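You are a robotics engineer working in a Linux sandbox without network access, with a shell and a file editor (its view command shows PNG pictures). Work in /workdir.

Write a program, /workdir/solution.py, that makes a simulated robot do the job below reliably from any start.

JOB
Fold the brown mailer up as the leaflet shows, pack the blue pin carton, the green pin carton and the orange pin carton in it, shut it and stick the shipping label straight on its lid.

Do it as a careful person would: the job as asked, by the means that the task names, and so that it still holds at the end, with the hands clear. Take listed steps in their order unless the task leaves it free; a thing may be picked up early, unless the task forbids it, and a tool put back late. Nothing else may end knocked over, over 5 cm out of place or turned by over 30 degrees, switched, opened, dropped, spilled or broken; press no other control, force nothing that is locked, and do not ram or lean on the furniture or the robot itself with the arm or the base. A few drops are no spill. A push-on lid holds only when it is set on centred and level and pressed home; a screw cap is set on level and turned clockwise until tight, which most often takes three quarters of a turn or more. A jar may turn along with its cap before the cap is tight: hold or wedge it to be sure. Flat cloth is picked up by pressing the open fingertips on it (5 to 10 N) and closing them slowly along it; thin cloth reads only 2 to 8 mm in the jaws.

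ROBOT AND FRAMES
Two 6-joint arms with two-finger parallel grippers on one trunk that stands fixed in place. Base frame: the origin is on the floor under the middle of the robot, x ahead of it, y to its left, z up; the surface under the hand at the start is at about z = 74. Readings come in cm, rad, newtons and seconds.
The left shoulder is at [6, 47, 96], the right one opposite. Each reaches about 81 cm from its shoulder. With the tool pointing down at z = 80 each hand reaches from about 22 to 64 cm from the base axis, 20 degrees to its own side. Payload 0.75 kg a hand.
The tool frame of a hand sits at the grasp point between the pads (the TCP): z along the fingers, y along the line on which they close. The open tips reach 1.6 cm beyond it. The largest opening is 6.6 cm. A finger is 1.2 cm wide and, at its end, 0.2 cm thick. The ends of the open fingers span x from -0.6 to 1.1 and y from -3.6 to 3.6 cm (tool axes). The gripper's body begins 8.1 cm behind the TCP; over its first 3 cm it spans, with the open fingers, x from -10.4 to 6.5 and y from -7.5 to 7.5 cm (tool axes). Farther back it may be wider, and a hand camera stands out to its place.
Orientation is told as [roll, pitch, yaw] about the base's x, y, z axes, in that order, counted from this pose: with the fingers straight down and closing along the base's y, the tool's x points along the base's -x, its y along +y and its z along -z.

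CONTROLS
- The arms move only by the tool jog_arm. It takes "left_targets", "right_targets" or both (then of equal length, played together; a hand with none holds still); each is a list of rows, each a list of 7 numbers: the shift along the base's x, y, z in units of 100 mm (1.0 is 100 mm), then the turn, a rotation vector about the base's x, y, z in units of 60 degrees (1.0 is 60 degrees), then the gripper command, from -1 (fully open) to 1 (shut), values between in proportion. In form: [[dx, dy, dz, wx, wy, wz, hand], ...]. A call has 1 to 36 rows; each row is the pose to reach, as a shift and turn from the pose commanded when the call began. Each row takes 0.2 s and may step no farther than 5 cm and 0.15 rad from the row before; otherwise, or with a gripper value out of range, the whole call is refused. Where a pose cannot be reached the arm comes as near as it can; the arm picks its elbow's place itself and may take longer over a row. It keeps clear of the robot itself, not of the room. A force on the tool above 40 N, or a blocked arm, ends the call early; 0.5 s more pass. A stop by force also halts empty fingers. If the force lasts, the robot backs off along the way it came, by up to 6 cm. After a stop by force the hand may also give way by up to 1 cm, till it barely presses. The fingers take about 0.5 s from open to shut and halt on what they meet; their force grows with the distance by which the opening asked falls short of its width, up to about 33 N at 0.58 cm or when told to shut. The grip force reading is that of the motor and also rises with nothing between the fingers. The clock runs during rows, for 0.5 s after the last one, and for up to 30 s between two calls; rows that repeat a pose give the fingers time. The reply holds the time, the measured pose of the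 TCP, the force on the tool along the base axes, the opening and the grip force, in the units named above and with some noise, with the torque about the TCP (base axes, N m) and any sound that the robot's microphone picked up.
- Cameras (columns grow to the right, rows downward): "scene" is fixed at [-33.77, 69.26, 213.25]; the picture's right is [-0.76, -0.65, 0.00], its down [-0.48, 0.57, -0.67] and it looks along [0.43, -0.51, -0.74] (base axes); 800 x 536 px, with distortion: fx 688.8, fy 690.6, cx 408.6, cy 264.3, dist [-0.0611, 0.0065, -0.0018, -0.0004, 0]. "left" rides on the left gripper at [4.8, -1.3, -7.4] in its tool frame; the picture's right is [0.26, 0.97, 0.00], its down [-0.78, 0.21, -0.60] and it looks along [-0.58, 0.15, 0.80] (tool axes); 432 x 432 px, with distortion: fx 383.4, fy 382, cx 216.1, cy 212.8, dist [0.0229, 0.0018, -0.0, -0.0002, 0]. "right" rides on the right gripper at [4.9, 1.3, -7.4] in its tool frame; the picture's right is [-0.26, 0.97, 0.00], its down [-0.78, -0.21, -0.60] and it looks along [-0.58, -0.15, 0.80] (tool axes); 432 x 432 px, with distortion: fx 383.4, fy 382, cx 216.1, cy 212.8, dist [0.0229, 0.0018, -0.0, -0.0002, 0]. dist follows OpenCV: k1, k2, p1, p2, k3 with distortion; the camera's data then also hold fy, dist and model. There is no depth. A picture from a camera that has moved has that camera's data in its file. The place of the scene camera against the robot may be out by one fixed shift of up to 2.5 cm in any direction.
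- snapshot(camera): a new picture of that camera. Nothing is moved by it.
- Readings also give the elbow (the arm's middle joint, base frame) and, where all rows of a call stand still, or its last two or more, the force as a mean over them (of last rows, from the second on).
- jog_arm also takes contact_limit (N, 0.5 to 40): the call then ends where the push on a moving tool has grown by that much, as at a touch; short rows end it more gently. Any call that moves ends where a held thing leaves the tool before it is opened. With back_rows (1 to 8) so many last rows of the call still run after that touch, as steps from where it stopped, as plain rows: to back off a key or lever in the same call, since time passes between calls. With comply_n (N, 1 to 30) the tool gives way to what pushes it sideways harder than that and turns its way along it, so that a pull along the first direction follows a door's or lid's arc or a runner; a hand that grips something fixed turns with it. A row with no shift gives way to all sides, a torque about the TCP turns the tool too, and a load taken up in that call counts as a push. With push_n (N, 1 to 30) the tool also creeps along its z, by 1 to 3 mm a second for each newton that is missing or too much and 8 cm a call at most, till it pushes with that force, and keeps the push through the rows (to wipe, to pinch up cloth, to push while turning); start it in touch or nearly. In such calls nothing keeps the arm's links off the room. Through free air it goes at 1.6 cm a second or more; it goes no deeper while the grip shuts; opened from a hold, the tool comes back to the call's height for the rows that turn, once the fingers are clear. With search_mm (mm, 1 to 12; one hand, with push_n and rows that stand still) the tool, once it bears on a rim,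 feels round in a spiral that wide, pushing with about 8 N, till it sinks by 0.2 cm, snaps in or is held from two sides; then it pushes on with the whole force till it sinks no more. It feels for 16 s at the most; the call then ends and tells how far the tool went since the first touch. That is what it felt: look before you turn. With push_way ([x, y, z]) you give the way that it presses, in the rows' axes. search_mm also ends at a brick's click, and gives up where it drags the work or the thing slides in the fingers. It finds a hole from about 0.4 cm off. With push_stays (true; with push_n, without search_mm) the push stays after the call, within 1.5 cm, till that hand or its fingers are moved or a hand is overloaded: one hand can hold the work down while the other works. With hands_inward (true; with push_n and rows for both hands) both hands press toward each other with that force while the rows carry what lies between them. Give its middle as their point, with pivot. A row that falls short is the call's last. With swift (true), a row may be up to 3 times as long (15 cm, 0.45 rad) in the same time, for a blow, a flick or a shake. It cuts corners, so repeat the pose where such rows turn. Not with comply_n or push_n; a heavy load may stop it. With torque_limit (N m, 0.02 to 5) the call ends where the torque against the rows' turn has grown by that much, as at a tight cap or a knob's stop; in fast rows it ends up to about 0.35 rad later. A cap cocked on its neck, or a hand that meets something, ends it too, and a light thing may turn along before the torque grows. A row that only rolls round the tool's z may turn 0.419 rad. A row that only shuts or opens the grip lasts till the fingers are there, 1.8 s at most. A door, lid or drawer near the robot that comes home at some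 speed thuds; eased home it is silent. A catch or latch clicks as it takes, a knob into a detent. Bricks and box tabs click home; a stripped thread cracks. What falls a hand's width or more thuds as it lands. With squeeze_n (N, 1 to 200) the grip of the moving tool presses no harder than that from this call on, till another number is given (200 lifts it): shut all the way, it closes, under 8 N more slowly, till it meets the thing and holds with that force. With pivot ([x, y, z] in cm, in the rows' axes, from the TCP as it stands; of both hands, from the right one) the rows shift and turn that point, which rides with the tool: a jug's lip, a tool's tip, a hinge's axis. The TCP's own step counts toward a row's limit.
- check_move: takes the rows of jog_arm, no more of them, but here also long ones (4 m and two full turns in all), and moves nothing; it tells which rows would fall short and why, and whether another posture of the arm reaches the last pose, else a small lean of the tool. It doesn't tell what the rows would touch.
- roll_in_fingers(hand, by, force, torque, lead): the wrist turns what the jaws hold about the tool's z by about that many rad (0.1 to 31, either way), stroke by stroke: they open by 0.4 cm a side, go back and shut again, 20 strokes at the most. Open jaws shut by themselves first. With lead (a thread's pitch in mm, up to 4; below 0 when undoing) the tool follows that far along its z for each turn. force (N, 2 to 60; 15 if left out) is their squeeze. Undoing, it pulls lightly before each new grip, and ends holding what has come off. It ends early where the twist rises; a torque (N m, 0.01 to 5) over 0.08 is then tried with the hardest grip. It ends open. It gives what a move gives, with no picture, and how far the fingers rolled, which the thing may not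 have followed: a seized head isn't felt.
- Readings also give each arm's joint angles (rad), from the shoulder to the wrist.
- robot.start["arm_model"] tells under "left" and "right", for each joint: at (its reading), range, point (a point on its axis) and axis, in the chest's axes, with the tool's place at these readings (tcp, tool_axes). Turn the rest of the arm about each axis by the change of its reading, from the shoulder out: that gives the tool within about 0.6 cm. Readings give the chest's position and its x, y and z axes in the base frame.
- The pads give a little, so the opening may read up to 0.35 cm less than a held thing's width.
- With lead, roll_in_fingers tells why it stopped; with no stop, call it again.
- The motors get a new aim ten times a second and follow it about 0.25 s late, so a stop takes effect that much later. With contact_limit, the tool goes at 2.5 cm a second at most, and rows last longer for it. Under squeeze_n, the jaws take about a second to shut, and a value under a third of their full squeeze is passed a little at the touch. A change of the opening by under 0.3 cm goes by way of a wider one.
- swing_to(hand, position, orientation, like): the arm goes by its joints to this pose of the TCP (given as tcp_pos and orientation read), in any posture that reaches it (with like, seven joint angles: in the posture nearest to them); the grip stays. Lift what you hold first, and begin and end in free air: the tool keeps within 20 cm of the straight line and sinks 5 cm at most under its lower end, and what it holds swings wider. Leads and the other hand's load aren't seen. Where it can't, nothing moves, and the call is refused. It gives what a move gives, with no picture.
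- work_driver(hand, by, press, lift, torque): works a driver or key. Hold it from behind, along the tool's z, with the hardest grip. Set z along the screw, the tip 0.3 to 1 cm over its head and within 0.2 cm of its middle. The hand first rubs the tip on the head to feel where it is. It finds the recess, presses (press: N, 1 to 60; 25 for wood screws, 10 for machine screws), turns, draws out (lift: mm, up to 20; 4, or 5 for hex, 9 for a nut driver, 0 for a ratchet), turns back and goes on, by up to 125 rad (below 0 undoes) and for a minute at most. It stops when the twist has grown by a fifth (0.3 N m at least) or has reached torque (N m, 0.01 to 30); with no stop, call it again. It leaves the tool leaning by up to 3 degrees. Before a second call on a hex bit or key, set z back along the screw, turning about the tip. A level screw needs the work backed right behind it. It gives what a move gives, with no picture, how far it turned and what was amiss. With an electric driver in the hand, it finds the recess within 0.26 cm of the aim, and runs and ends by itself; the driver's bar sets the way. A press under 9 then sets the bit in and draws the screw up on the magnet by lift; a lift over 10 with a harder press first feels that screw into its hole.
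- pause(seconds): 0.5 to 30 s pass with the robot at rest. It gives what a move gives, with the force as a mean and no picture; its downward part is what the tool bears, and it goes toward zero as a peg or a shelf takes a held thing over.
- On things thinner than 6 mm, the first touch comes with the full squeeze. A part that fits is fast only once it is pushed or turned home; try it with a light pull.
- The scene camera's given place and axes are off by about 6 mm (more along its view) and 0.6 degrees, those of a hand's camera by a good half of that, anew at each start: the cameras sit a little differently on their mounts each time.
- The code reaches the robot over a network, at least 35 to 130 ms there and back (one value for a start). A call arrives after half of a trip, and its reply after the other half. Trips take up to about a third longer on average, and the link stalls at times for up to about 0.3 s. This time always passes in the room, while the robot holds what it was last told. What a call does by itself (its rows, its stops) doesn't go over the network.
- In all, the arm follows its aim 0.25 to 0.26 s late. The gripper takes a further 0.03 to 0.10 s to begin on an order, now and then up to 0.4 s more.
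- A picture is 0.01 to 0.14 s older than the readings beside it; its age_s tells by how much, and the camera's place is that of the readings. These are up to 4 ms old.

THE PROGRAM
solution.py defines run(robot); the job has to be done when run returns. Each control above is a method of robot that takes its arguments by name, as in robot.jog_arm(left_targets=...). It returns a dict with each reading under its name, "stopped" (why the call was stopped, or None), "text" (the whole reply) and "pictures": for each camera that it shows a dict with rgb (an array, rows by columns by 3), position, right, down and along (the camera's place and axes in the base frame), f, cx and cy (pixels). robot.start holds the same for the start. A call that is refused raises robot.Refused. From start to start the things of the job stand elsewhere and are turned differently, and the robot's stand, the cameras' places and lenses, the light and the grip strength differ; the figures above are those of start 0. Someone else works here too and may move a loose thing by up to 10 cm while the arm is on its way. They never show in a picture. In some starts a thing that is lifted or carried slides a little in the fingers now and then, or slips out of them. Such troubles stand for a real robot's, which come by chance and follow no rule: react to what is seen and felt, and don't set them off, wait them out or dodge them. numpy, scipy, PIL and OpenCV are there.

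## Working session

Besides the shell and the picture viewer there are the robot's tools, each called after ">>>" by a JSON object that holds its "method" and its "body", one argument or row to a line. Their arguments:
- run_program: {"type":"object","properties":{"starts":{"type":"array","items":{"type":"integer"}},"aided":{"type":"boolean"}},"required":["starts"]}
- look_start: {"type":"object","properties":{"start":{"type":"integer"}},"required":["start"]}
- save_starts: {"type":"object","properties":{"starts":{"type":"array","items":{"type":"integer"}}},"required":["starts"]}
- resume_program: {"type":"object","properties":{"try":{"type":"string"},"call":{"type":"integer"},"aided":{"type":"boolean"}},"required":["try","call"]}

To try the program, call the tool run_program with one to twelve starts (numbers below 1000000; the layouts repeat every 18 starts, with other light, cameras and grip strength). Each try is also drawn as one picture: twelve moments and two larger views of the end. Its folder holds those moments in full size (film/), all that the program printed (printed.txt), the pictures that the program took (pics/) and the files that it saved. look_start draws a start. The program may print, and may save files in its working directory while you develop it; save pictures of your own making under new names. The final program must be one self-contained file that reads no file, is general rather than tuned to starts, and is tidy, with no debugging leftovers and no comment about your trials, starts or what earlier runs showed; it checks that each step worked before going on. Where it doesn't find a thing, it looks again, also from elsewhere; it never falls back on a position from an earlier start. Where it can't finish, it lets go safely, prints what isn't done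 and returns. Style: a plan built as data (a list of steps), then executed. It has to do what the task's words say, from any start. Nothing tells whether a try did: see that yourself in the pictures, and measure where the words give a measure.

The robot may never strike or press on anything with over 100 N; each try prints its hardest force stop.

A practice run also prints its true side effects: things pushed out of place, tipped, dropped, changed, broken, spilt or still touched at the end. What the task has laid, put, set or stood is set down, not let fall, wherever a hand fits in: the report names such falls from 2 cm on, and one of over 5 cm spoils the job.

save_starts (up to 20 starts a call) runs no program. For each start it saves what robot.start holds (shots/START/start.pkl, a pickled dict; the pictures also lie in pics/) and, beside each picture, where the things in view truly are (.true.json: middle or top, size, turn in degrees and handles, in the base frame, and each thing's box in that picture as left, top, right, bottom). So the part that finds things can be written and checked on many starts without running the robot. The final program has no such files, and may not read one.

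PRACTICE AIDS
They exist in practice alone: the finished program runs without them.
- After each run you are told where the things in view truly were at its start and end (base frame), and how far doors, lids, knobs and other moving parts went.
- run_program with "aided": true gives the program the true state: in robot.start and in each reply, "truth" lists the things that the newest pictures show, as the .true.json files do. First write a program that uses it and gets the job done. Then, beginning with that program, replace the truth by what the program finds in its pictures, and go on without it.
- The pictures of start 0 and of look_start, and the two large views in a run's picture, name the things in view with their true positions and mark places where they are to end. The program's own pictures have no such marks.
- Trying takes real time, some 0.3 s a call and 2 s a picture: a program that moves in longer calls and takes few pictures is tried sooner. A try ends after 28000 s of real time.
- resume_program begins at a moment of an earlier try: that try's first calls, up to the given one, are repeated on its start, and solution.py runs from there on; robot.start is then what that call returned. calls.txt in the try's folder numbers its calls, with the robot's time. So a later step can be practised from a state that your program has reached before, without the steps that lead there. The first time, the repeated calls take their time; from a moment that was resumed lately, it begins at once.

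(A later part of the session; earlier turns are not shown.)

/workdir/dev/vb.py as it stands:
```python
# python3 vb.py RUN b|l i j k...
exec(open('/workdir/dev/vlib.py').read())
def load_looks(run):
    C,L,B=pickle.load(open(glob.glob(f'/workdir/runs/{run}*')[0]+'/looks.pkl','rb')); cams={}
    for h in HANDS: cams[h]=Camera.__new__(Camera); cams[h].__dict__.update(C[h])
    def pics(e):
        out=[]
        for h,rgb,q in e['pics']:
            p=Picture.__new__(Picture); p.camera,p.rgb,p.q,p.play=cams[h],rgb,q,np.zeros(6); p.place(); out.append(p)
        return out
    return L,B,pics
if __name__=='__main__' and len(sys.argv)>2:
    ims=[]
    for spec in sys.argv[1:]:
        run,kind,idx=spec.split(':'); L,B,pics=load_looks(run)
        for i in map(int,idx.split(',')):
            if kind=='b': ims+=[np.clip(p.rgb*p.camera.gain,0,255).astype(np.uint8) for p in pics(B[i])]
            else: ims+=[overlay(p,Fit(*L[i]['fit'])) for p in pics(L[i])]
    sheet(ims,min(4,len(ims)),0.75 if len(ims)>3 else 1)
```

```bash
cd /workdir/dev; cat see.py; cat v5.py vlib.py
```

```text
def ramp(x, low, high):
    return np.clip((x - low) / (high - low), 0, 1)


def sample(image, xy):
    xy = xy.astype(np.float32)
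    return cv2.remap(image, xy[..., 0], xy[..., 1], cv2.INTER_LINEAR, borderMode=cv2.BORDER_CONSTANT)


class Camera:
    """A hand's camera, with what has been learnt about its mount, its colours and the zero points of its arm's joints."""

    def __init__(self, hand, start):
        self.hand, self.lens = hand, start['pictures'][hand]
        self.mount = inv(pose(start[hand + '_tcp_pos'], from_rpy(start[hand + '_orientation']))) @ self.told(self.lens)
        self.error, self.gain, self.open_view = np.zeros(12), np.ones(3, np.float32), 1.0

    @staticmethod
    def told(data):
        return pose(data['position'], Rot.from_matrix(np.c_[data['right'], data['down'], data['along']]).as_matrix())

    def balance(self, pictures):
        """Takes out the colour cast, going by the table top, and learns where the open fingers hide the view."""
        pixels = np.concatenate([p.rgb[::4, ::4].reshape(-1, 3) for p in pictures]).astype(np.float32)
        red, green, blue = pixels.T
        table = pixels[(green > 55) & (red < 0.8 * green) & (np.abs(blue / (green + 1) - 0.97) < 0.17)]
        if len(table) > 500:
            self.gain = (np.array([101, 142, 143]) / np.median(table, 0)).astype(np.float32)
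        bright = np.mean([cv2.blur(p.rgb[..., 1], (3, 3)) * self.gain[1] > 75 for p in pictures], 0) > 0.3
        self.open_view = cv2.erode(bright.astype(np.float32), np.ones((5, 5)))


class Picture:
    def __init__(self, camera, data):
        self.camera, self.rgb, self.play = camera, data['rgb'], np.zeros(6)
        self.q = inverse(camera.hand, camera.told(data) @ inv(camera.mount))
        self.place()

    def place(self):
        camera = self.camera
        self.tool = forward(camera.hand, self.q + camera.error[:6] + self.play)
        self.pose = self.tool @ camera.mount @ pose(camera.error[6:9], turn(camera.error[9:]))

    @cached_property
    def kinds(self):
        """Per pixel, from 0 to 1, how much it looks like each kind of surface; shade is its log brightness."""
        smooth = cv2.GaussianBlur(self.rgb.astype(np.float32), (0, 0), 0.8) * self.camera.gain
        red, green, blue = np.moveaxis(np.log(smooth + 6), -1, 0)
        warm, cool, lit = red - green, blue - green, ramp(np.maximum(red, np.maximum(green, blue)), 3.8, 4.15)
        kinds = {'orange': ramp(warm, 0.32, 0.45) * lit,
                 'blue': ramp(cool, 0.16, 0.3) * lit,
                 'green': ramp(cool, -0.1, -0.2) * ramp(warm, -0.12, -0.28) * lit,
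                 'card': ramp(warm - cool, 0.06, 0.28) * ramp(warm, 0.45, 0.32) * ramp(warm, -0.12, 0) * lit,
                 'table': ramp(warm, -0.1, -0.24) * ramp(np.abs(cool), 0.2, 0.1) * ramp(green, 3.6, 4.0),
                 'white': ramp(np.hypot(warm, cool), 0.22, 0.12) * ramp(green, 4.6, 5.0)}
        kinds['lit'] = np.maximum(ramp(green, 4.4, 4.7), np.minimum(sum(kinds.values()), 1))
        return {'shade': green, 'seen': np.ones_like(green) * self.camera.open_view, **{k: v * self.camera.open_view for k, v in kinds.items()}}

    @cached_property
    def card_layers(self):
        """Card, plainly something else (the dark arms are neither), and shade."""
        return np.dstack([self.kinds['card'], np.maximum(self.kinds['lit'] - self.kinds['card'], 0), self.kinds['shade']])

    def project(self, points):
        lens, local = self.camera.lens, apply(inv(self.pose), points)
        x, y = np.moveaxis(np.clip(local[..., :2] / np.maximum(local[..., 2:], 1e-3), -2, 2), -1, 0)
        k1, k2, p1, p2, k3 = lens['dist']
        r = x * x + y * y
        d = 1 + r * (k1 + r * (k2 + r * k3))
        return np.stack([lens['f'] * (x * d + 2 * p1 * x * y + p2 * (r + 2 * x * x)) + lens['cx'],
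                         lens['fy'] * (y * d + p1 * (r + 2 * y * y) + 2 * p2 * x * y) + lens['cy']], -1)

    def normals(self, points, along, outward):
        """The outward normals, in the picture, of edges that run through the points."""
        pixels = self.project(points)
        tangent = self.project(points + 0.1 * along) - pixels
        normals = np.c_[tangent[:, 1], -tangent[:, 0]] / np.linalg.norm(tangent, axis=1)[:, None]
        return normals * np.sign((normals * (self.project(points + 0.1 * outward) - pixels)).sum(1))[:, None]

    def slope(self, points, normals):
        """How many pixels each point's image moves along its normal for each cm that the point moves."""
        local = apply(inv(self.pose), points)
        inward = -(normals * local[:, :2]).sum(1) / local[:, 2]
        return self.camera.lens['f'] / local[:, 2:] * np.c_[normals, inward] @ self.pose[:3, :3].T

    def twists(self):
        """The motions of the camera for each of its errors, as rows of spin and of speed at the origin."""
        J = jacobian(self.camera.hand, self.q + self.camera.error[:6])
        axes, eye = self.pose[:3, :3].T, self.pose[:3, 3]
        return np.r_[np.c_[J[3:].T, 100 * J[:3].T + np.cross(self.tool[:3, 3], J[3:].T)], np.c_[0 * axes, axes], np.c_[axes, np.cross(eye, axes)]]


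def outline_samples(spacing=0.6):
    """Points along the panels' edges in the flat blank, with their outward normals and their panels' numbers."""
    rows = []
    for number, (_, _, _, outline) in enumerate(PANELS.values()):
        corners = np.array(outline)
        for a, b in zip(corners, np.roll(corners, -1, 0)):
            length = np.linalg.norm(b - a)
            normal = np.array([b[1] - a[1], a[0] - b[0]]) / length
            normal *= np.sign(normal @ (a - corners.mean(0)))
            count = int(length / spacing)
            rows += [[*(a + (b - a) * (i + 0.5) / count), CARD / 2, *normal, 0, number] for i in range(count if length > 1 else 0)]
    rows = np.array(rows)
    return rows[:, :3], rows[:, 3:6], rows[:, 6].astype(int)


def half_planes(outline):
    corners = np.array(outline)
    sides = np.roll(corners, -1, 0) - corners
    normals = np.c_[sides[:, 1], -sides[:, 0]] / np.linalg.norm(sides, axis=1)[:, None]
    normals *= np.sign((normals * (corners - corners.mean(0))).sum(1))[:, None]
    return normals, (normals * corners).sum(1)


EDGE, OUTWARD, OWNER = outline_samples()
BOUNDS = [half_planes(panel[3]) for panel in PANELS.values()]
NAMES = list(PANELS)


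def lineage(name):
    return [] if name is None else [name] + lineage(PANELS[name][0])


CARRIES = np.array([[crease in lineage(name) for crease in NAMES] for name in NAMES], float)


def first_hit(frames, eye, points, margin=0.0):
    """For the rays from the eye through the points: the nearest panel met (or -1) and how far beyond the point."""
    rays = points - eye
    nearest, panel = np.full(len(points), np.inf), np.full(len(points), -1)
    for number, (frame, (normals, limits)) in enumerate(zip(frames, BOUNDS)):
        start, along = apply(inv(frame), eye), rays @ frame[:3, :3]
        t = (CARD / 2 - start[2]) / (along[:, 2] + 1e-12)
        hit = (t > 0) & (t < nearest) & ((start[:2] + t[:, None] * along[:, :2]) @ normals.T < limits + margin).all(1)
        nearest[hit], panel[hit] = t[hit], number
    return panel, (nearest - 1) * np.linalg.norm(rays, axis=1)


def find_steps(layers, pixels, normals, reach, rim):
    """Seeks each edge along its normal: on the rim the first layer gives way to the second, within it the shade changes."""
    half, pitch = 4, max(reach / 14, 0.6)
    steps = pitch * np.arange(-int(reach / pitch) - half, int(reach / pitch) + half + 1)
    profile = sample(layers, pixels[:, None] + steps[:, None] * normals[:, None])
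    sums = np.cumsum(np.pad(profile, ((0, 0), (1, 0), (0, 0))), 1)
    means = (sums[:, half:] - sums[:, :-half]) / half
    inside, outside, shifts = means[:, :-half - 1], means[:, half + 1:], steps[half:-half]
    beyond = np.maximum(outside[..., 1], np.pad(outside[:, 3:, 1], ((0, 0), (0, 3)), 'edge'))
    shade = np.abs(inside[..., 2] - outside[..., 2]) * np.minimum(inside[..., 0], outside[..., 0])
    strength = np.where(rim[:, None], np.maximum(inside[..., 0] - outside[..., 0], 0) * beyond, np.tanh(shade / 0.25))
    best = np.argmax(strength * (1 - 0.35 * (shifts / reach) ** 2), 1)
    near = strength ** 4 * (np.abs(shifts - shifts[best][:, None]) < 2.5 * pitch) + 1e-12
    clear = (profile[:, len(steps) // 2 - 6:len(steps) // 2 + 7, :2].sum(-1) > 0.5).mean(1) > 0.7
    return near @ shifts / near.sum(1), strength[np.arange(len(best)), best], clear


def edge_terms(picture, frames, reach, inner):
    """The model's edges that the picture can show: their points, panels, image normals, misfits (pixels) and weights."""
    eye, owners = picture.pose[:3, 3], frames[OWNER]
    points = np.einsum('nij,nj->ni', owners[:, :3, :3], EDGE) + owners[:, :3, 3]
    outward, face = np.einsum('nij,nj->ni', owners[:, :3, :3], OUTWARD), owners[:, :3, 2]
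    across = np.cross(np.cross(outward, face), points - eye)
    across *= (np.sign((across * outward).sum(1)) / np.linalg.norm(across, axis=1))[:, None]
    shown = points + CARD / 2 * np.sign((across * face).sum(1))[:, None] * face
    pixels = picture.project(shown)
    keep = ((pixels > 4) & (pixels < 427)).all(1) & (first_hit(frames, eye, points, 0.1)[1] > -0.7) & ((across * outward).sum(1) > 0.1)
    behind = first_hit(frames, eye, points + 0.5 * across)[0]
    rim = behind < 0
    keep &= rim | inner & (np.abs((frames[behind, :3, 2] * face).sum(1)) < 0.93)
    if not keep.any():
        return None
    shown, pixels, rim = shown[keep], pixels[keep], rim[keep]
    normals = picture.normals(shown, np.cross(outward, face)[keep], across[keep])
    misfit, strength, clear = find_steps(picture.card_layers, pixels, normals, reach, rim)
    return shown, OWNER[keep], normals, misfit, ramp(strength, 0.25, 0.6) * np.where(rim, 1, 0.5), clear & rim


def mismatch(picture, frames):
    """The pixels on which the model's silhouette and the picture disagree, and those on which they agree about card."""
    shape = np.zeros(picture.rgb.shape[:2], np.float32)
    for frame, (_, _, _, outline) in zip(frames, PANELS.values()):
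        cv2.fillConvexPoly(shape, np.round(picture.project(apply(frame, np.c_[outline, np.full(len(outline), CARD / 2)]))).astype(np.int32), 1)
    card, kernel = picture.kinds['card'], np.ones((5, 5))
    return (cv2.erode(shape, kernel) * picture.kinds['table'] + (1 - cv2.dilate(shape, kernel)) * card).sum(), (shape * card).sum()


Fit = namedtuple('Fit', 'tray folds spread matched share flaw')


def fit_mailer(pictures, tray, folds, loose, reaches=(24, 16, 10, 6, 4, 3), leeway=2.0, calibrate=False):
    """Fits the mailer's pose and creases to the pictures; loose gives the doubt in each crease (degrees).

    With calibrate, the errors of the arms and cameras are fitted along with it."""
    angles = np.radians([folds.get(name, 0.0) for name in NAMES])
    doubt = np.r_[leeway, leeway, 0.08, 0.004, 0.004, leeway / 20, np.radians([loose.get(name, 1.0) if name != 'base' else 1e-3 for name in NAMES])]
    size = len(doubt)
    doubt = np.r_[doubt, np.tile(CAMERA_DOUBT if calibrate else np.full(12, 1e-6), 2), np.tile(PLAY_DOUBT, len(pictures))]
    cameras = {p.camera.hand: p.camera for p in pictures}
    state, start = np.zeros(len(doubt)), tray
    errors = {hand: slice(size + 12 * i, size + 12 * i + 12) for i, hand in enumerate(HANDS)}
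    plays = [slice(size + 24 + 6 * i, size + 30 + 6 * i) for i in range(len(pictures))]
    for hand, camera in cameras.items():
        state[errors[hand]] = camera.error * calibrate
    for reach in (*reaches, None):
        tray = pose(start[:3, 3] + state[:3], turn(state[3:6]) @ start[:3, :3])
        folds = dict(zip(NAMES, np.degrees(angles + state[6:size])))
        for hand, camera in cameras.items():
            camera.error = state[errors[hand]].copy() if calibrate else camera.error
        for picture, play in zip(pictures, plays):
            picture.play = state[play].copy()
            picture.place()
        frames = tray @ np.array(list(panel_frames(folds).values()))
        if reach is None:
            spread = dict(zip(('x', 'y', 'z', 'roll', 'pitch', 'yaw', *NAMES), np.sqrt(np.diag(np.linalg.inv(H))) * np.r_[1, 1, 1, np.full(len(state) - 3, 57.3)]))
            wrong, right = np.sum([mismatch(p, frames) for p in pictures], 0)
            return Fit(tray, folds, spread, matched, matched / max(open_to_view, 1), wrong / (right + 1))
        spins = np.r_[np.zeros((3, 3)), np.eye(3), [F[:3, :3] @ np.r_[p[2], 0] for F, p in zip(frames, PANELS.values())]]
        pivots = np.r_[[tray[:3, 3]] * 6, [apply(F, [*p[1], CARD / 2]) for F, p in zip(frames, PANELS.values())]]
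        twists = np.c_[spins, np.cross(pivots, spins) + np.eye(size, 3)]
        blocks, matched, open_to_view = [], 0, 0
        for picture, play in zip(pictures, plays):
            terms = edge_terms(picture, frames, reach, reach < 12)
            if terms is None:
                continue
            points, owners, normals, misfit, weight, clear = terms
            slope = picture.slope(points, normals)
            wrench = np.c_[np.cross(points, slope), slope]
            J = np.zeros((len(points), len(state)))
            J[:, :size] = wrench @ twists.T * np.c_[np.ones((len(points), 6)), CARRIES[owners]]
            J[:, errors[picture.camera.hand]] = -wrench @ picture.twists().T
            J[:, play] = J[:, errors[picture.camera.hand]][:, :6]
            blocks.append((J, misfit, weight))
            matched, open_to_view = matched + (clear & (weight > 0.5) & (np.abs(misfit) < 2.5)).sum(), open_to_view + clear.sum()
        J, misfit, weight = map(np.concatenate, zip(*blocks)) if blocks else (np.zeros((1, len(state))), np.zeros(1), np.zeros(1))
        change, scale = np.zeros(len(state)), max(reach / 4, 1.2)
        for widen in (2.5, 1.5, 1, 1):
            w = weight / (1 + ((misfit - J @ change) / (widen * scale)) ** 2) ** 2 / (2.5 * scale) ** 2
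            H = J.T @ (J * w[:, None]) + np.diag(doubt ** -2.0)
            change = np.linalg.solve(H, J.T @ (w * misfit) - state / doubt ** 2)
        state += change


CAMERA_DOUBT = np.r_[np.radians([1.5, 0.9, 0.9, 3.0, 1.5, 3.0]), [0.2] * 3, [0.005] * 3]
PLAY_DOUBT = np.radians([0.15, 0.15, 0.15, 0.3, 0.3, 0.3])


def mosaic(pictures, corner, shape, pitch, height, layer):
    """The pictures' layers laid out on a level plane, rows along x and columns along y: one array for each picture."""
    x, y = np.meshgrid(corner[0] + pitch * np.arange(shape[0]), corner[1] + pitch * np.arange(shape[1]), indexing='ij')
    return [sample(layer(p), p.project(np.dstack([x, y, np.full(shape, height)]))) for p in pictures]


def search_mailer(pictures, folds, middle, span, yaws):
    """The pose, within span of the middle, at which the mailer's outline best covers the card in the pictures."""
    pitch, half = 0.7, 50
    size = 2 * (half + int(span / pitch)) + 1
    corner = np.asarray(middle[:2]) - pitch * (size // 2)
    views = mosaic(pictures, corner, (size, size), pitch, TABLE + CARD, lambda p: p.card_layers[..., 0] - p.card_layers[..., 1])
    frames, best = panel_frames(folds), []
    for yaw in yaws:
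        total = 0
        for picture, seen in zip(pictures, views):
            shape, eye = np.zeros((2 * half + 1,) * 2, np.float32), picture.pose[:3, 3] - [*middle[:2], TABLE]
            for name, frame in frames.items():
                corners = apply(frame, np.c_[PANELS[name][3], np.zeros(len(PANELS[name][3]))]) @ rz(np.radians(yaw)).T
                cast = eye[:2] + (corners[:, :2] - eye[:2]) * eye[2] / np.maximum(eye[2] - corners[:, 2:], 1)
                cv2.fillConvexPoly(shape, np.round(cast[:, ::-1] / pitch + half).astype(np.int32), 1)
            total = total + cv2.matchTemplate(seen, shape, cv2.TM_CCORR)
        best.append((total.max(), yaw, *np.unravel_index(total.argmax(), total.shape)))
    _, yaw, i, j = max(best)
    return pose([*(corner + pitch * (half + np.array([i, j]))), TABLE], rz(np.radians(yaw)))


def block_layers(picture, name):
    """Where the picture shows this carton or the label, and where plainly something else."""
    kinds = picture.kinds
    own = kinds['white'] if name == 'label' else np.minimum(kinds[name] + kinds['white'], 1)
    return np.dstack([own, np.maximum(kinds['seen' if name == 'label' else 'lit'] - own, 0), 0 * own])


def search_block(pictures, name, size, middle, span):
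    """The likeliest poses of a carton or the label, within span of the middle, best first."""
    pitch, half = 0.5, 22
    count = 2 * (half + int(span / pitch)) + 1
    corner = np.asarray(middle[:2]) - pitch * (count // 2)

    def evidence(p):
        own, other, _ = np.moveaxis(block_layers(p, name), -1, 0)
        return np.dstack([own - other - (0 if name == 'label' else 0.5 * p.kinds['white']), own + other])
    total = sum(mosaic(pictures, corner, (count, count), pitch, middle[2] + size[2] / 4, evidence))
    seen, yaws, scores = (total[..., 0] / (total[..., 1] + 0.4)).astype(np.float32), range(-90, 90, 6), []
    x, y = pitch * np.mgrid[-half:half + 1, -half:half + 1]
    for yaw in yaws:
        beyond = np.maximum(np.abs(x * cos(yaw) + y * sin(yaw)) - size[0] / 2, np.abs(y * cos(yaw) - x * sin(yaw)) - size[1] / 2)
        inside, ring = beyond < 0, (beyond > 0.5) & (beyond < 1.6)
        scores.append(cv2.matchTemplate(seen, (inside / inside.sum() - 0.6 * ring / ring.sum()).astype(np.float32), cv2.TM_CCORR))
    scores = np.array(scores)
    for _ in range(3):
        k, i, j = np.unravel_index(scores.argmax(), scores.shape)
        yield level(*(corner + pitch * (half + np.array([i, j]))), middle[2], yaws[k])
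        scores[:, max(i - 6, 0):i + 7, max(j - 6, 0):j + 7] = -2


def fit_block(pictures, name, size, T, reaches=(14, 10, 6, 4, 3)):
    """Fits a level block's outline to the pictures; gives its pose and the shares found of its whole outline and of the part in view."""
    half = np.array(size) / 2
    sides = [(n, t) for n in np.array([[1.0, 0, 0], [0, 1, 0], [-1, 0, 0], [0, -1, 0]]) for t in np.linspace(-0.9, 0.9, 14)]
    outward = np.array([n for n, _ in sides])
    edge = np.array([n + t * np.cross(UP, n) for n, t in sides]) * half
    layers = [block_layers(p, name) for p in pictures]
    for reach in reaches:
        rows, found, shown = [], False, False
        for picture, layer in zip(pictures, layers):
            points, out = apply(T, edge), outward @ T[:3, :3].T
            points[:, 2] -= half[2] * np.sign(((picture.pose[:3, 3] - points) * out).sum(1))
            normals = picture.normals(points, np.cross(UP, out), out)
            misfit, strength, clear = find_steps(layer, picture.project(points), normals, reach, np.ones(len(points), bool))
            slope = picture.slope(points, normals)
            rows.append(np.c_[slope[:, :2], np.cross(points - T[:3, 3], slope)[:, 2], misfit, ramp(strength, 0.25, 0.6)])
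            found, shown = found | (strength > 0.4) & (np.abs(misfit) < 0.8 * reach + 0.2), shown | clear
        rows, change = np.concatenate(rows), np.zeros(3)
        for widen in (3, 2, 1):
            w = rows[:, 4] / (1 + ((rows[:, 3] - rows[:, :3] @ change) / (widen * max(reach / 4, 1.5))) ** 2) ** 2
            change = np.linalg.solve(rows[:, :3].T @ (rows[:, :3] * w[:, None]) + np.diag([20, 20, 2000]), rows[:, :3].T @ (w * rows[:, 3]))
        T = pose(T[:3, 3] + [*change[:2], 0], rz(change[2]) @ T[:3, :3])
    return T, found.mean(), found.sum() / max((found | shown).sum(), 1)


def find_block(pictures, name, size, middle, span):
    """The pose of a carton (by its colour) or of the label, if the pictures show it near the middle."""
    inner = np.moveaxis(np.mgrid[-0.45:0.45:20j, -0.4:0.4:6j, 0.5:0.5:1j], 0, -1)[:, :, 0] * size
    for guess in search_block(pictures, name, size, middle, span):
        T, found, share = fit_block(pictures, name, size, guess)
        own, seen = (sum(sample(p.kinds[k], p.project(apply(T, inner))).mean() for p in pictures) for k in ('white' if name == 'label' else name, 'seen'))
        if found > 0.42 and share > 0.66 and own > 0.25 * seen:
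            return T
    return None
# python3 v5.py [-p] RUN[:i,j]...   refits logged looks
exec(open('/workdir/dev/vb.py').read().split("if __name__")[0]); exec(open('/workdir/dev/job.py').read())
ab=lambda k:k if ' ' not in k else k[0].upper()+''.join(w[0] for w in k.split()[1:])
_fit=fit_mailer; FITS=[]
def fit_mailer(*a,**k): FITS.append(_fit(*a,**k)); return FITS[-1]
ims=[]; show='-p' in sys.argv; steps=[a[1:] for a in sys.argv if a[0]=='+']
for spec in [a for a in sys.argv[1:] if a[0] not in '-+']:
    run,_,idx=spec.partition(':'); L,B,pics=load_looks(run)
    for i in (map(int,idx.split(',')) if idx else range(len(L))):
        e=L[i]
        if steps and not any(s in e['step'] for s in steps): continue
        P=pics(e); job=Job.__new__(Job); job.tray,job.folds=e['prior'][0],dict(e['prior'][1]); FITS.clear(); t=time.time()
        ok=job.locate(P,e['expected']); fit=min(FITS,key=lambda f:f.flaw); Bt,f,fresh=e['true']
        o=f'{run} {i} {e["step"]} n={len(FITS)} {time.time()-t:.1f}s ok={ok} flaw={fit.flaw:.3f} m={fit.matched} sh={fit.share:.2f}'
        if Bt is None: print(o,' '.join(f'{ab(k)}={v:.0f}' for k,v in fit.folds.items() if abs(v)>4))
        else: print(o,fit.tray[:2,3]-Bt[:2,3],f'y{heading(fit.tray)-heading(Bt):.1f}',' '.join(f'{ab(k)}={f[k]:.0f}{fit.folds[k]-f[k]:+.0f}({fit.spread[k]:.1f})' for k in sorted(fresh) if abs(fit.folds[k]-f[k])>4 or k in('front','back') and f[k]>5))
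        if show: ims+=[overlay(p,fit) for p in P]
if show: sheet(ims,min(3,len(ims)),1.25 if len(ims)<4 else 1)
import pickle,glob,time,sys
from PIL import Image

exec(''.join(open('/workdir/dev/'+f).read() for f in ['kin.py','arms.py','model.py','see.py']))
np.set_printoptions(precision=2,suppress=True,linewidth=220)
def overlay(p,fit,reach=4):
    im=np.clip(p.rgb*p.camera.gain,0,255).astype(np.uint8).copy(); fr=fit.tray@np.array(list(panel_frames(fit.folds).values())); t=edge_terms(p,fr,reach,True)
    if t is not None:
        for P,m,w in zip(p.project(t[0]),t[3],t[4]): cv2.circle(im,tuple(int(round(v)) for v in P),1,(0,255,0) if w>0.55 and abs(m)<2.5 else (0,128,255) if w>0.25 and abs(m)<2.5 else (255,0,0),-1)
    return im
def sheet(ims,cols=4,scale=0.8,out='/workdir/pics/a.png'):
    ims=[cv2.resize(i,None,fx=scale,fy=scale,interpolation=cv2.INTER_AREA) for i in ims]; ims+=[ims[0]*0]*(-len(ims)%cols)
    Image.fromarray(np.vstack([np.hstack(ims[i:i+cols]) for i in range(0,len(ims),cols)])).save(out)
def yaw_of(T): return np.degrees(np.arctan2(T[1,0],T[0,0]))
def load_survey(d):
    log=pickle.load(open(d+'/log.pkl','rb')); st=log[0][2]; cams={h:Camera(h,st) for h in HANDS}
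    pics=[Picture(cams[h],st['pictures'][h]) for h in HANDS]+[Picture(cams[k['camera']],r['pictures'][k['camera']]) for n,k,r in log if n=='snapshot' and k['camera']!='scene'][:16]
    for h in HANDS: cams[h].balance([p for p in pics if p.camera.hand==h])
    B=search_mailer(pics,{},(31,-2),20,range(-42,43,4))
    f=fit_mailer(pics,B,{},{n:0.1 for n in NAMES},(48,40,32,24,16,10,6,4,3,3),leeway=4,calibrate=True)
    T={}
    for n,k,r in log: T.update({t['name']:t for t in r.get('truth',[]) if t['name'] not in T})
    return pics,f,T,log
```

```bash
cd /workdir/dev; sed -i 's/ok=job.locate(P,e\[.expected.\])/ok=job.locate(P,e["expected"],0.06)/' v5.py; python3 v5.py -p 091_start41:27,30 091_start25:23
```

```text
091_start41 27 fold_wings n=6 0.7s ok=False flaw=0.134 m=442 sh=0.89 [-0.59  0.32] y-0.1 Lfe=90-11(2.6) Lt=80-5(3.9) Rfe=90-11(2.2) Rt=80-10(4.1)
091_start41 30 shut_lid n=1 0.1s ok=True flaw=0.019 m=387 sh=0.85 [-0.52  0.38] y-0.0 Lfe=90-11(3.0) Lt=80-5(4.5) Rbe=90-5(2.2) Rfe=90-12(2.9) Rt=80-8(4.4)
091_start25 23 fold_tuck n=5 0.6s ok=True flaw=0.022 m=346 sh=0.81 [0.35 0.04] y0.3 Lfe=90-9(2.8) Rfe=90-8(2.7) Rt=80-7(4.0)
```

View /workdir/pics/a.png

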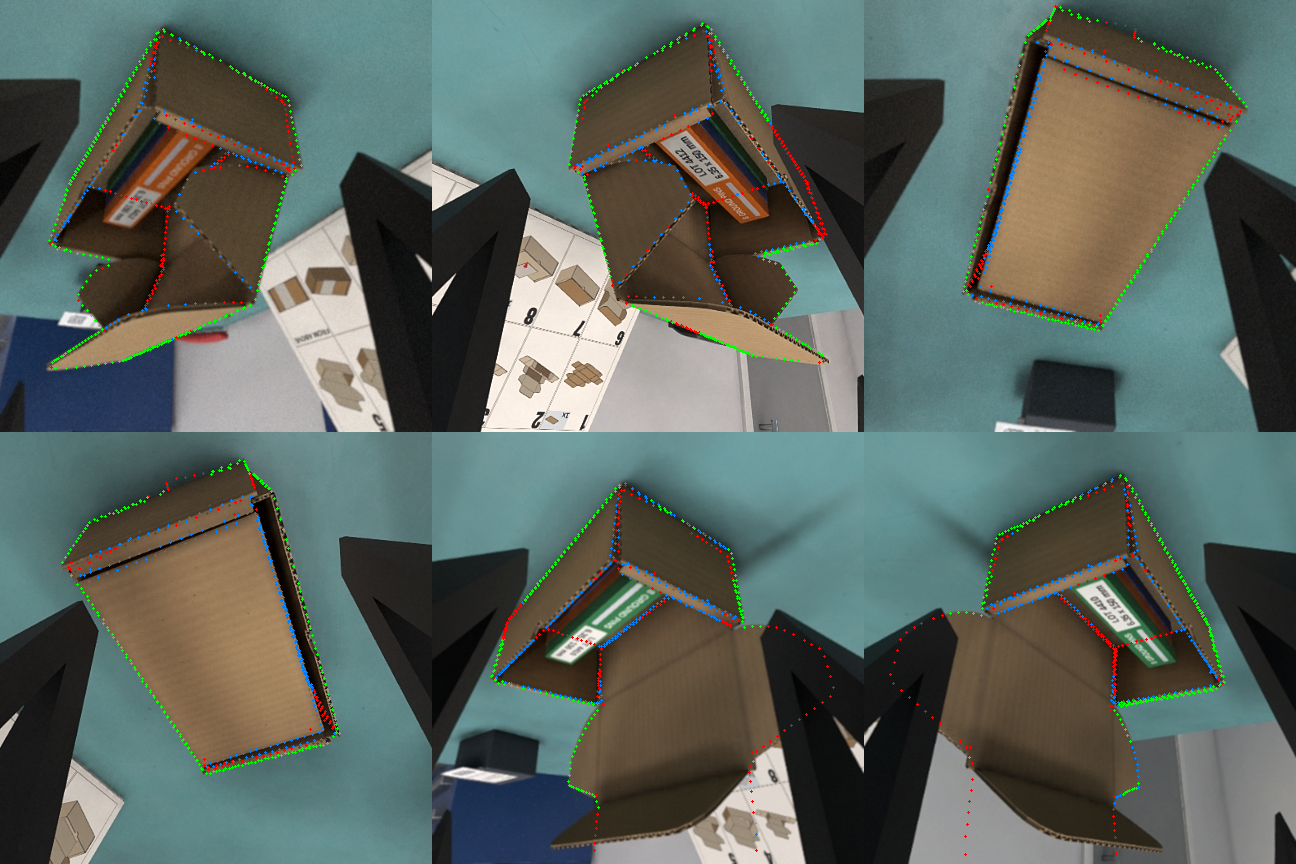

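```bash
cd /workdir/dev; wc -l *.py | tail -40; grep -n "def \|^class " job.py
```

```text
     7 o1.py
     7 o2.py
    32 o3.py
    15 o4.py
    34 o5.py
    49 o6.py
    14 o7.py
    44 o8.py
    55 opt.py
    59 outline.py
    28 p1.py
    17 s1.py
    27 s2.py
    37 sag.py
   339 see.py
   248 see_old.py
    31 srch.py
    11 t1.py
    16 t2.py
    11 tab.py
    11 v1.py
    21 v2.py
     7 v3.py
     9 v4.py
    18 v5.py
    19 vb.py
    23 vlib.py
   149 x1.py
    27 x2.py
    38 x3.py
   425 x4.py
   291 x4_cf.py
   284 x4_old.py
    24 x5.py
    15 x6.py
   132 x7.py
    70 x8.py
    16 x9.py
    27 y1.py
  9974 total
19:class Job:
22:    def __init__(self, robot):
29:    def aimed(self, point, R, spot=TIP):
32:    def toward(self, vector):
35:    def on_panel(self, name, folds):
38:    def view(self, hand, eye, target, down):
43:    def snapshot(self, hand):
48:    def photograph(self, **views):
52:    def sight(self, hand, eye, target, down):
60:    def look(self, hands, sight='tray', expected=None):
71:    def locate(self, pictures, expected, tolerance, *elsewhere):
86:    def require(self, crease, low, high=180):
90:    def has_card(self, hand):
93:    def require_card(self, *hands):
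99:def blend(x, table):
103:def aside(hand):
107:def touch_down(job, width, **poses):
121:def press(job, force, width, **poses):
126:def lift_off(job, *hands, rise=8.0):
130:def bear_down(job, hand, force):
140:def survey(job):
165:def seek(job, hand, name, size, known, height):
179:def find_carton(job, colour):
183:def find_label(job):
187:def carton_holds(leans):
192:def handy(T):
196:def carton_carry(now, spot):
205:def carton_line(T):
209:def plan_parking(job):
218:    def margin(distances, T):
221:    def good(T):
224:    def apart(A, B):
229:    def place(colours, taken):
246:def grasp_carton(job, colour, hold):
260:def require_carton(job):
265:def make_room(job):
291:def blank_hold(job, hand, goal):
301:def place_blank(job):
319:def flap_angle(job, hand):
323:def squeeze_flaps(job):
328:    def finger(hand, a, out=0.0, up=0.0, thrust=0.0, down=0.0):
337:    def firm():
365:def pinch_flaps(job, hands, u, lean):
367:    def path(hand):
380:def drop_flap(job, hand):
386:def tilted(tray, angle):
392:def start_back(job, angle=60):
401:    def at(hand, a):
412:def behind_back(job, hand, a, r=20.0, v=7.0, off=0.7):
420:def crease_back(job):
441:def wall_grip(tray, hand, a, r=5.0, lean=10.0, v=8.0):
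449:def catch_front(job, tilt=47):
473:def take_front(job):
485:def upright(job, gain, limit):
491:def shift_tray(job, x, y, force):
506:def release_wall(job):
513:def take_wall(job, hand):
531:def fold_ear(job, hand, wall):
535:    def finger(a, up=0.0):
550:def raise_side(job, hand):
554:    def grip(outer, flap, r, lean=12, width=0.0):
566:def square_walls(job, hand):
590:def caliper(job, hand, bend, width=None, out=0.0, up=0.0, steeper=0.0):
600:def astride(job, hand, lean, slack=0.0, down=0.0, reach=1.3, up=0.0):
609:def roll_side(job, hand):
633:def bear_on(job, hand, stages):
643:def flatten_top(job, hand):
647:    def backing(swing, up, down=0.0, thrust=4.0):
652:    def pressing(swing, tilt, down, thrust):
665:def lock_side(job, hand):
687:def pack_carton(job):
698:    def spot(u, v, z):
711:def fold_tuck(job):
715:    def grip(lid, a, back=0.0):
731:def start_wings(job):
735:    def grip(hand, a, back=0.0, by=ZERO):
750:def fold_wings(job):
755:    def vee(hand, a, lid, clear=0.0, off=0.15, r=3.3):
777:def shut_lid(job):
782:    def spot(name, lid, tuck, u, off):
785:    def vee(lid, tuck, off=0.0, r=3.8):
791:    def on_lid(lid, off=0.0, force=0.0):
810:def label_grip(label, azimuth=75, elevation=25, back=0.0):
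816:def take_label(job):
829:def lid_middle(job):
833:def label_on_lid(job):
845:def lay_label(job):
864:def stick_label(job):
868:    def dab(u, width, up, force=0.0):
885:def side_steps(hand):
923:def recover(job):
932:def look_again(job):
937:def stand_clear(job):
941:def attempt(job, action, *args):
950:def carry_out(job, plan):
967:def run(robot):
```

```bash
cd /workdir/dev; sed -n 1,135p job.py
```

```text
CARTON, LABEL, FEEDER_TOP = (15.6, 3.0, 1.6), (11.4, 7.6, 0.0), 81.5
COLOURS = ('blue', 'green', 'orange')
FLAP = 64

# Camera places, laid out for the left hand: eye, point looked at, and the azimuth of the picture's downward direction.
SURVEY = (((25, 56, 112), (36, 53, 74), 0), ((27, 44, 114), (41, 42, 74), 10), ((26, 26, 114), (42, 27, 74), 10), ((18, 15, 99), (42, 6, 74), -13),
          ((32, 15, 101), (42, 6, 74), -150), ((48, 14, 106), (33, 5, 74), -152), ((38, 20, 99), (33, 1, 74), -25),
          ((38, 35, 103), (37, 2, 74), 132), ((49, 9, 98), (32, 4, 74), 114))
SIGHTS = {'blank': (((-4, 19, 30), (7, 8, 0), -35), ((-7, 24, 26), (5, 4, 0), -55)),
          'flaps': (((-9, 29, 26), (4, 10, 0), -55), ((-7, 24, 26), (5, 4, 0), -55)),
          'tray': (((-9, 24, 24), (0, 6, 4), -65), ((-14, 18, 27), (0, 6, 4), -40)),
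          'walls': (((0, 26, 26), (-3, 6, 4), -85), ((-9, 24, 24), (0, 6, 4), -65)),
          'lid': (((-13, 26, 24), (3, 4, 8), -55), ((-6, 30, 26), (2, 4, 8), -75)),
          'box': (((-5, 17, 28), (0, 1, 6), -70), ((-10, 14, 28), (0, 1, 6), -50))}


class Job:
    """The robot and what is known of the things: the mailer's pose and creases, the cartons' poses and the label's."""

    def __init__(self, robot):
        self.robot, self.arms = robot, Arms(robot)
        self.cameras = {h: Camera(h, robot.start) for h in HANDS}
        self.tray, self.folds, self.lane, self.holder, self.attempt = None, {}, 0.0, None, 0
        self.cartons, self.packed, self.label, self.table = {}, [], None, None
        self.stage, self.flaw = None, 0.0

    def aimed(self, point, R, spot=TIP):
        return self.tray @ tip(point, R, spot)

    def toward(self, vector):
        return self.tray[:3, :3] @ vector

    def on_panel(self, name, folds):
        return self.tray @ panel_frames({**self.folds, **folds})[name]

    def view(self, hand, eye, target, down):
        z = unit(np.subtract(target, eye))
        x = unit(np.cross([cos(down), sin(down), 0], z))
        return mirror(hand, pose(eye, np.c_[x, np.cross(z, x), z]) @ inv(self.cameras['left'].mount))

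    def snapshot(self, hand):
        reply = self.robot.snapshot(camera=hand)
        self.arms.listen(reply)
        return Picture(self.cameras[hand], reply['pictures'][hand])

    def photograph(self, **views):
        self.arms.go(free=True, hold=1, **{h: way(T, ZERO, 6.6) for h, T in views.items()})
        return [self.snapshot(h) for h in views]

    def sight(self, hand, eye, target, down):
        """A view of the mailer, moved toward the hand's shoulder as far as the arm needs it."""
        for back in range(0, 21, 4):
            T = self.tray @ self.view(hand, np.add(eye, back * rz(-np.radians(SIDE[hand] * heading(self.tray))) @ [-0.6, 0.8, 0]), target, down)
            if roomy(hand, T):
                break
        return T

    def look(self, hands, sight='tray', expected=None):
        """Finds the mailer anew with these hands' cameras; expected gives the creases that have just been worked."""
        self.stage, expected, pictures = sight, expected or {}, []
        for view, tolerance in zip(SIGHTS[sight], (0.06, 0.085)):
            pictures += self.photograph(**{h: self.sight(h, *view) for h in hands})
            if self.locate(pictures, expected, tolerance):
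                return
        found = search_mailer(pictures, {**self.folds, **expected}, self.tray[:3, 3], 13, heading(self.tray) + np.arange(-36, 37, 4))
        if not self.locate(pictures, expected, 0.14, found):
            raise Trouble('the mailer does not look as it should')

    def locate(self, pictures, expected, tolerance, *elsewhere):
        hoped, fits = {**self.folds, **expected}, []
        loose = {name: 10 if name in expected else 5 if abs(hoped.get(name, 0)) > 5 else 1.5 for name in NAMES}
        for tray in (self.tray, *elsewhere):
            fits += [fit_mailer(pictures, tray, hoped, loose)]
            if fits[-1].flaw > 0.02:
                fits += [fit_mailer(pictures, tray, hoped, {name: 2 * doubt for name, doubt in loose.items()}, (56, 44, 32, 24, 16, 10, 6, 4, 3))]
                fits += [fit_mailer(pictures, tray, {**hoped, name: self.folds.get(name, 0)}, loose) for name in expected]
                fits += [fit_mailer(pictures, tray, self.folds, loose)] if len(expected) > 1 else []
        fit = min(fits, key=lambda f: f.flaw)
        if fit.flaw > tolerance or fit.matched < 30:
            return False
        self.tray, self.folds, self.flaw = level(*fit.tray[:2, 3], TABLE, heading(fit.tray)), fit.folds, fit.flaw
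        return True

    def require(self, crease, low, high=180):
        if not low <= self.folds[crease] <= high:
            raise Trouble(f'the {crease} crease stands at {self.folds[crease]:.0f} degrees')

    def has_card(self, hand):
        return 0.1 < self.arms.opening(hand) < 0.7

    def require_card(self, *hands):
        for hand in hands:
            if not self.has_card(hand):
                raise Trouble(f'the {hand} hand has missed the card')


def blend(x, table):
    return [np.interp(x, list(table), column) for column in zip(*table.values())]


def aside(hand):
    return pose([30, SIDE[hand] * 25, 95], slant(110, 10, 0, SIDE[hand]))


def touch_down(job, width, **poses):
    """Lowers the hands onto what lies at about these poses; gives by how much higher each has felt it."""
    arms, heights = job.arms, {}
    arms.go(free=True, **{h: way(shifted(T, 5 * UP), ZERO, width) for h, T in poses.items()})
    arms.go(step=2, **{h: shifted(T, 0.8 * UP) for h, T in poses.items()})
    arms.settle(*poses, within=0.2)
    for _ in range(8):
        arms.go(**{h: shifted(arms.aim[h], -0.25 * UP) for h in poses if h not in heights})
        heights.update({h: (arms.at(h) - T)[2, 3] + (arms.force(h)[2] - 5) / 100 for h, T in poses.items() if h not in heights and arms.force(h)[2] > 5.5})
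        if len(heights) == len(poses):
            return heights
    raise Trouble('nothing was felt under the hand')


def press(job, force, width, **poses):
    heights = touch_down(job, width, **poses)
    job.arms.go(**{h: way(shifted(T, heights[h] * UP), -force * UP) for h, T in poses.items()})


def lift_off(job, *hands, rise=8.0):
    job.arms.go(**{h: [way(None, ZERO), shifted(job.arms.aim[h], rise * UP)] for h in hands})


def bear_down(job, hand, force):
    arms = job.arms
    arms.go(step=0.4, **{hand: way(shifted(arms.aim[hand], -0.5 * UP), -8 * UP)})
    arms.go(**{hand: way(arms.at(hand), -force * UP)})
    if abs(force - arms.force(hand)[2]) > 4:
        arms.go(**{hand: way(None, -np.clip(2 * force - arms.force(hand)[2], 5, 33) * UP)})
```

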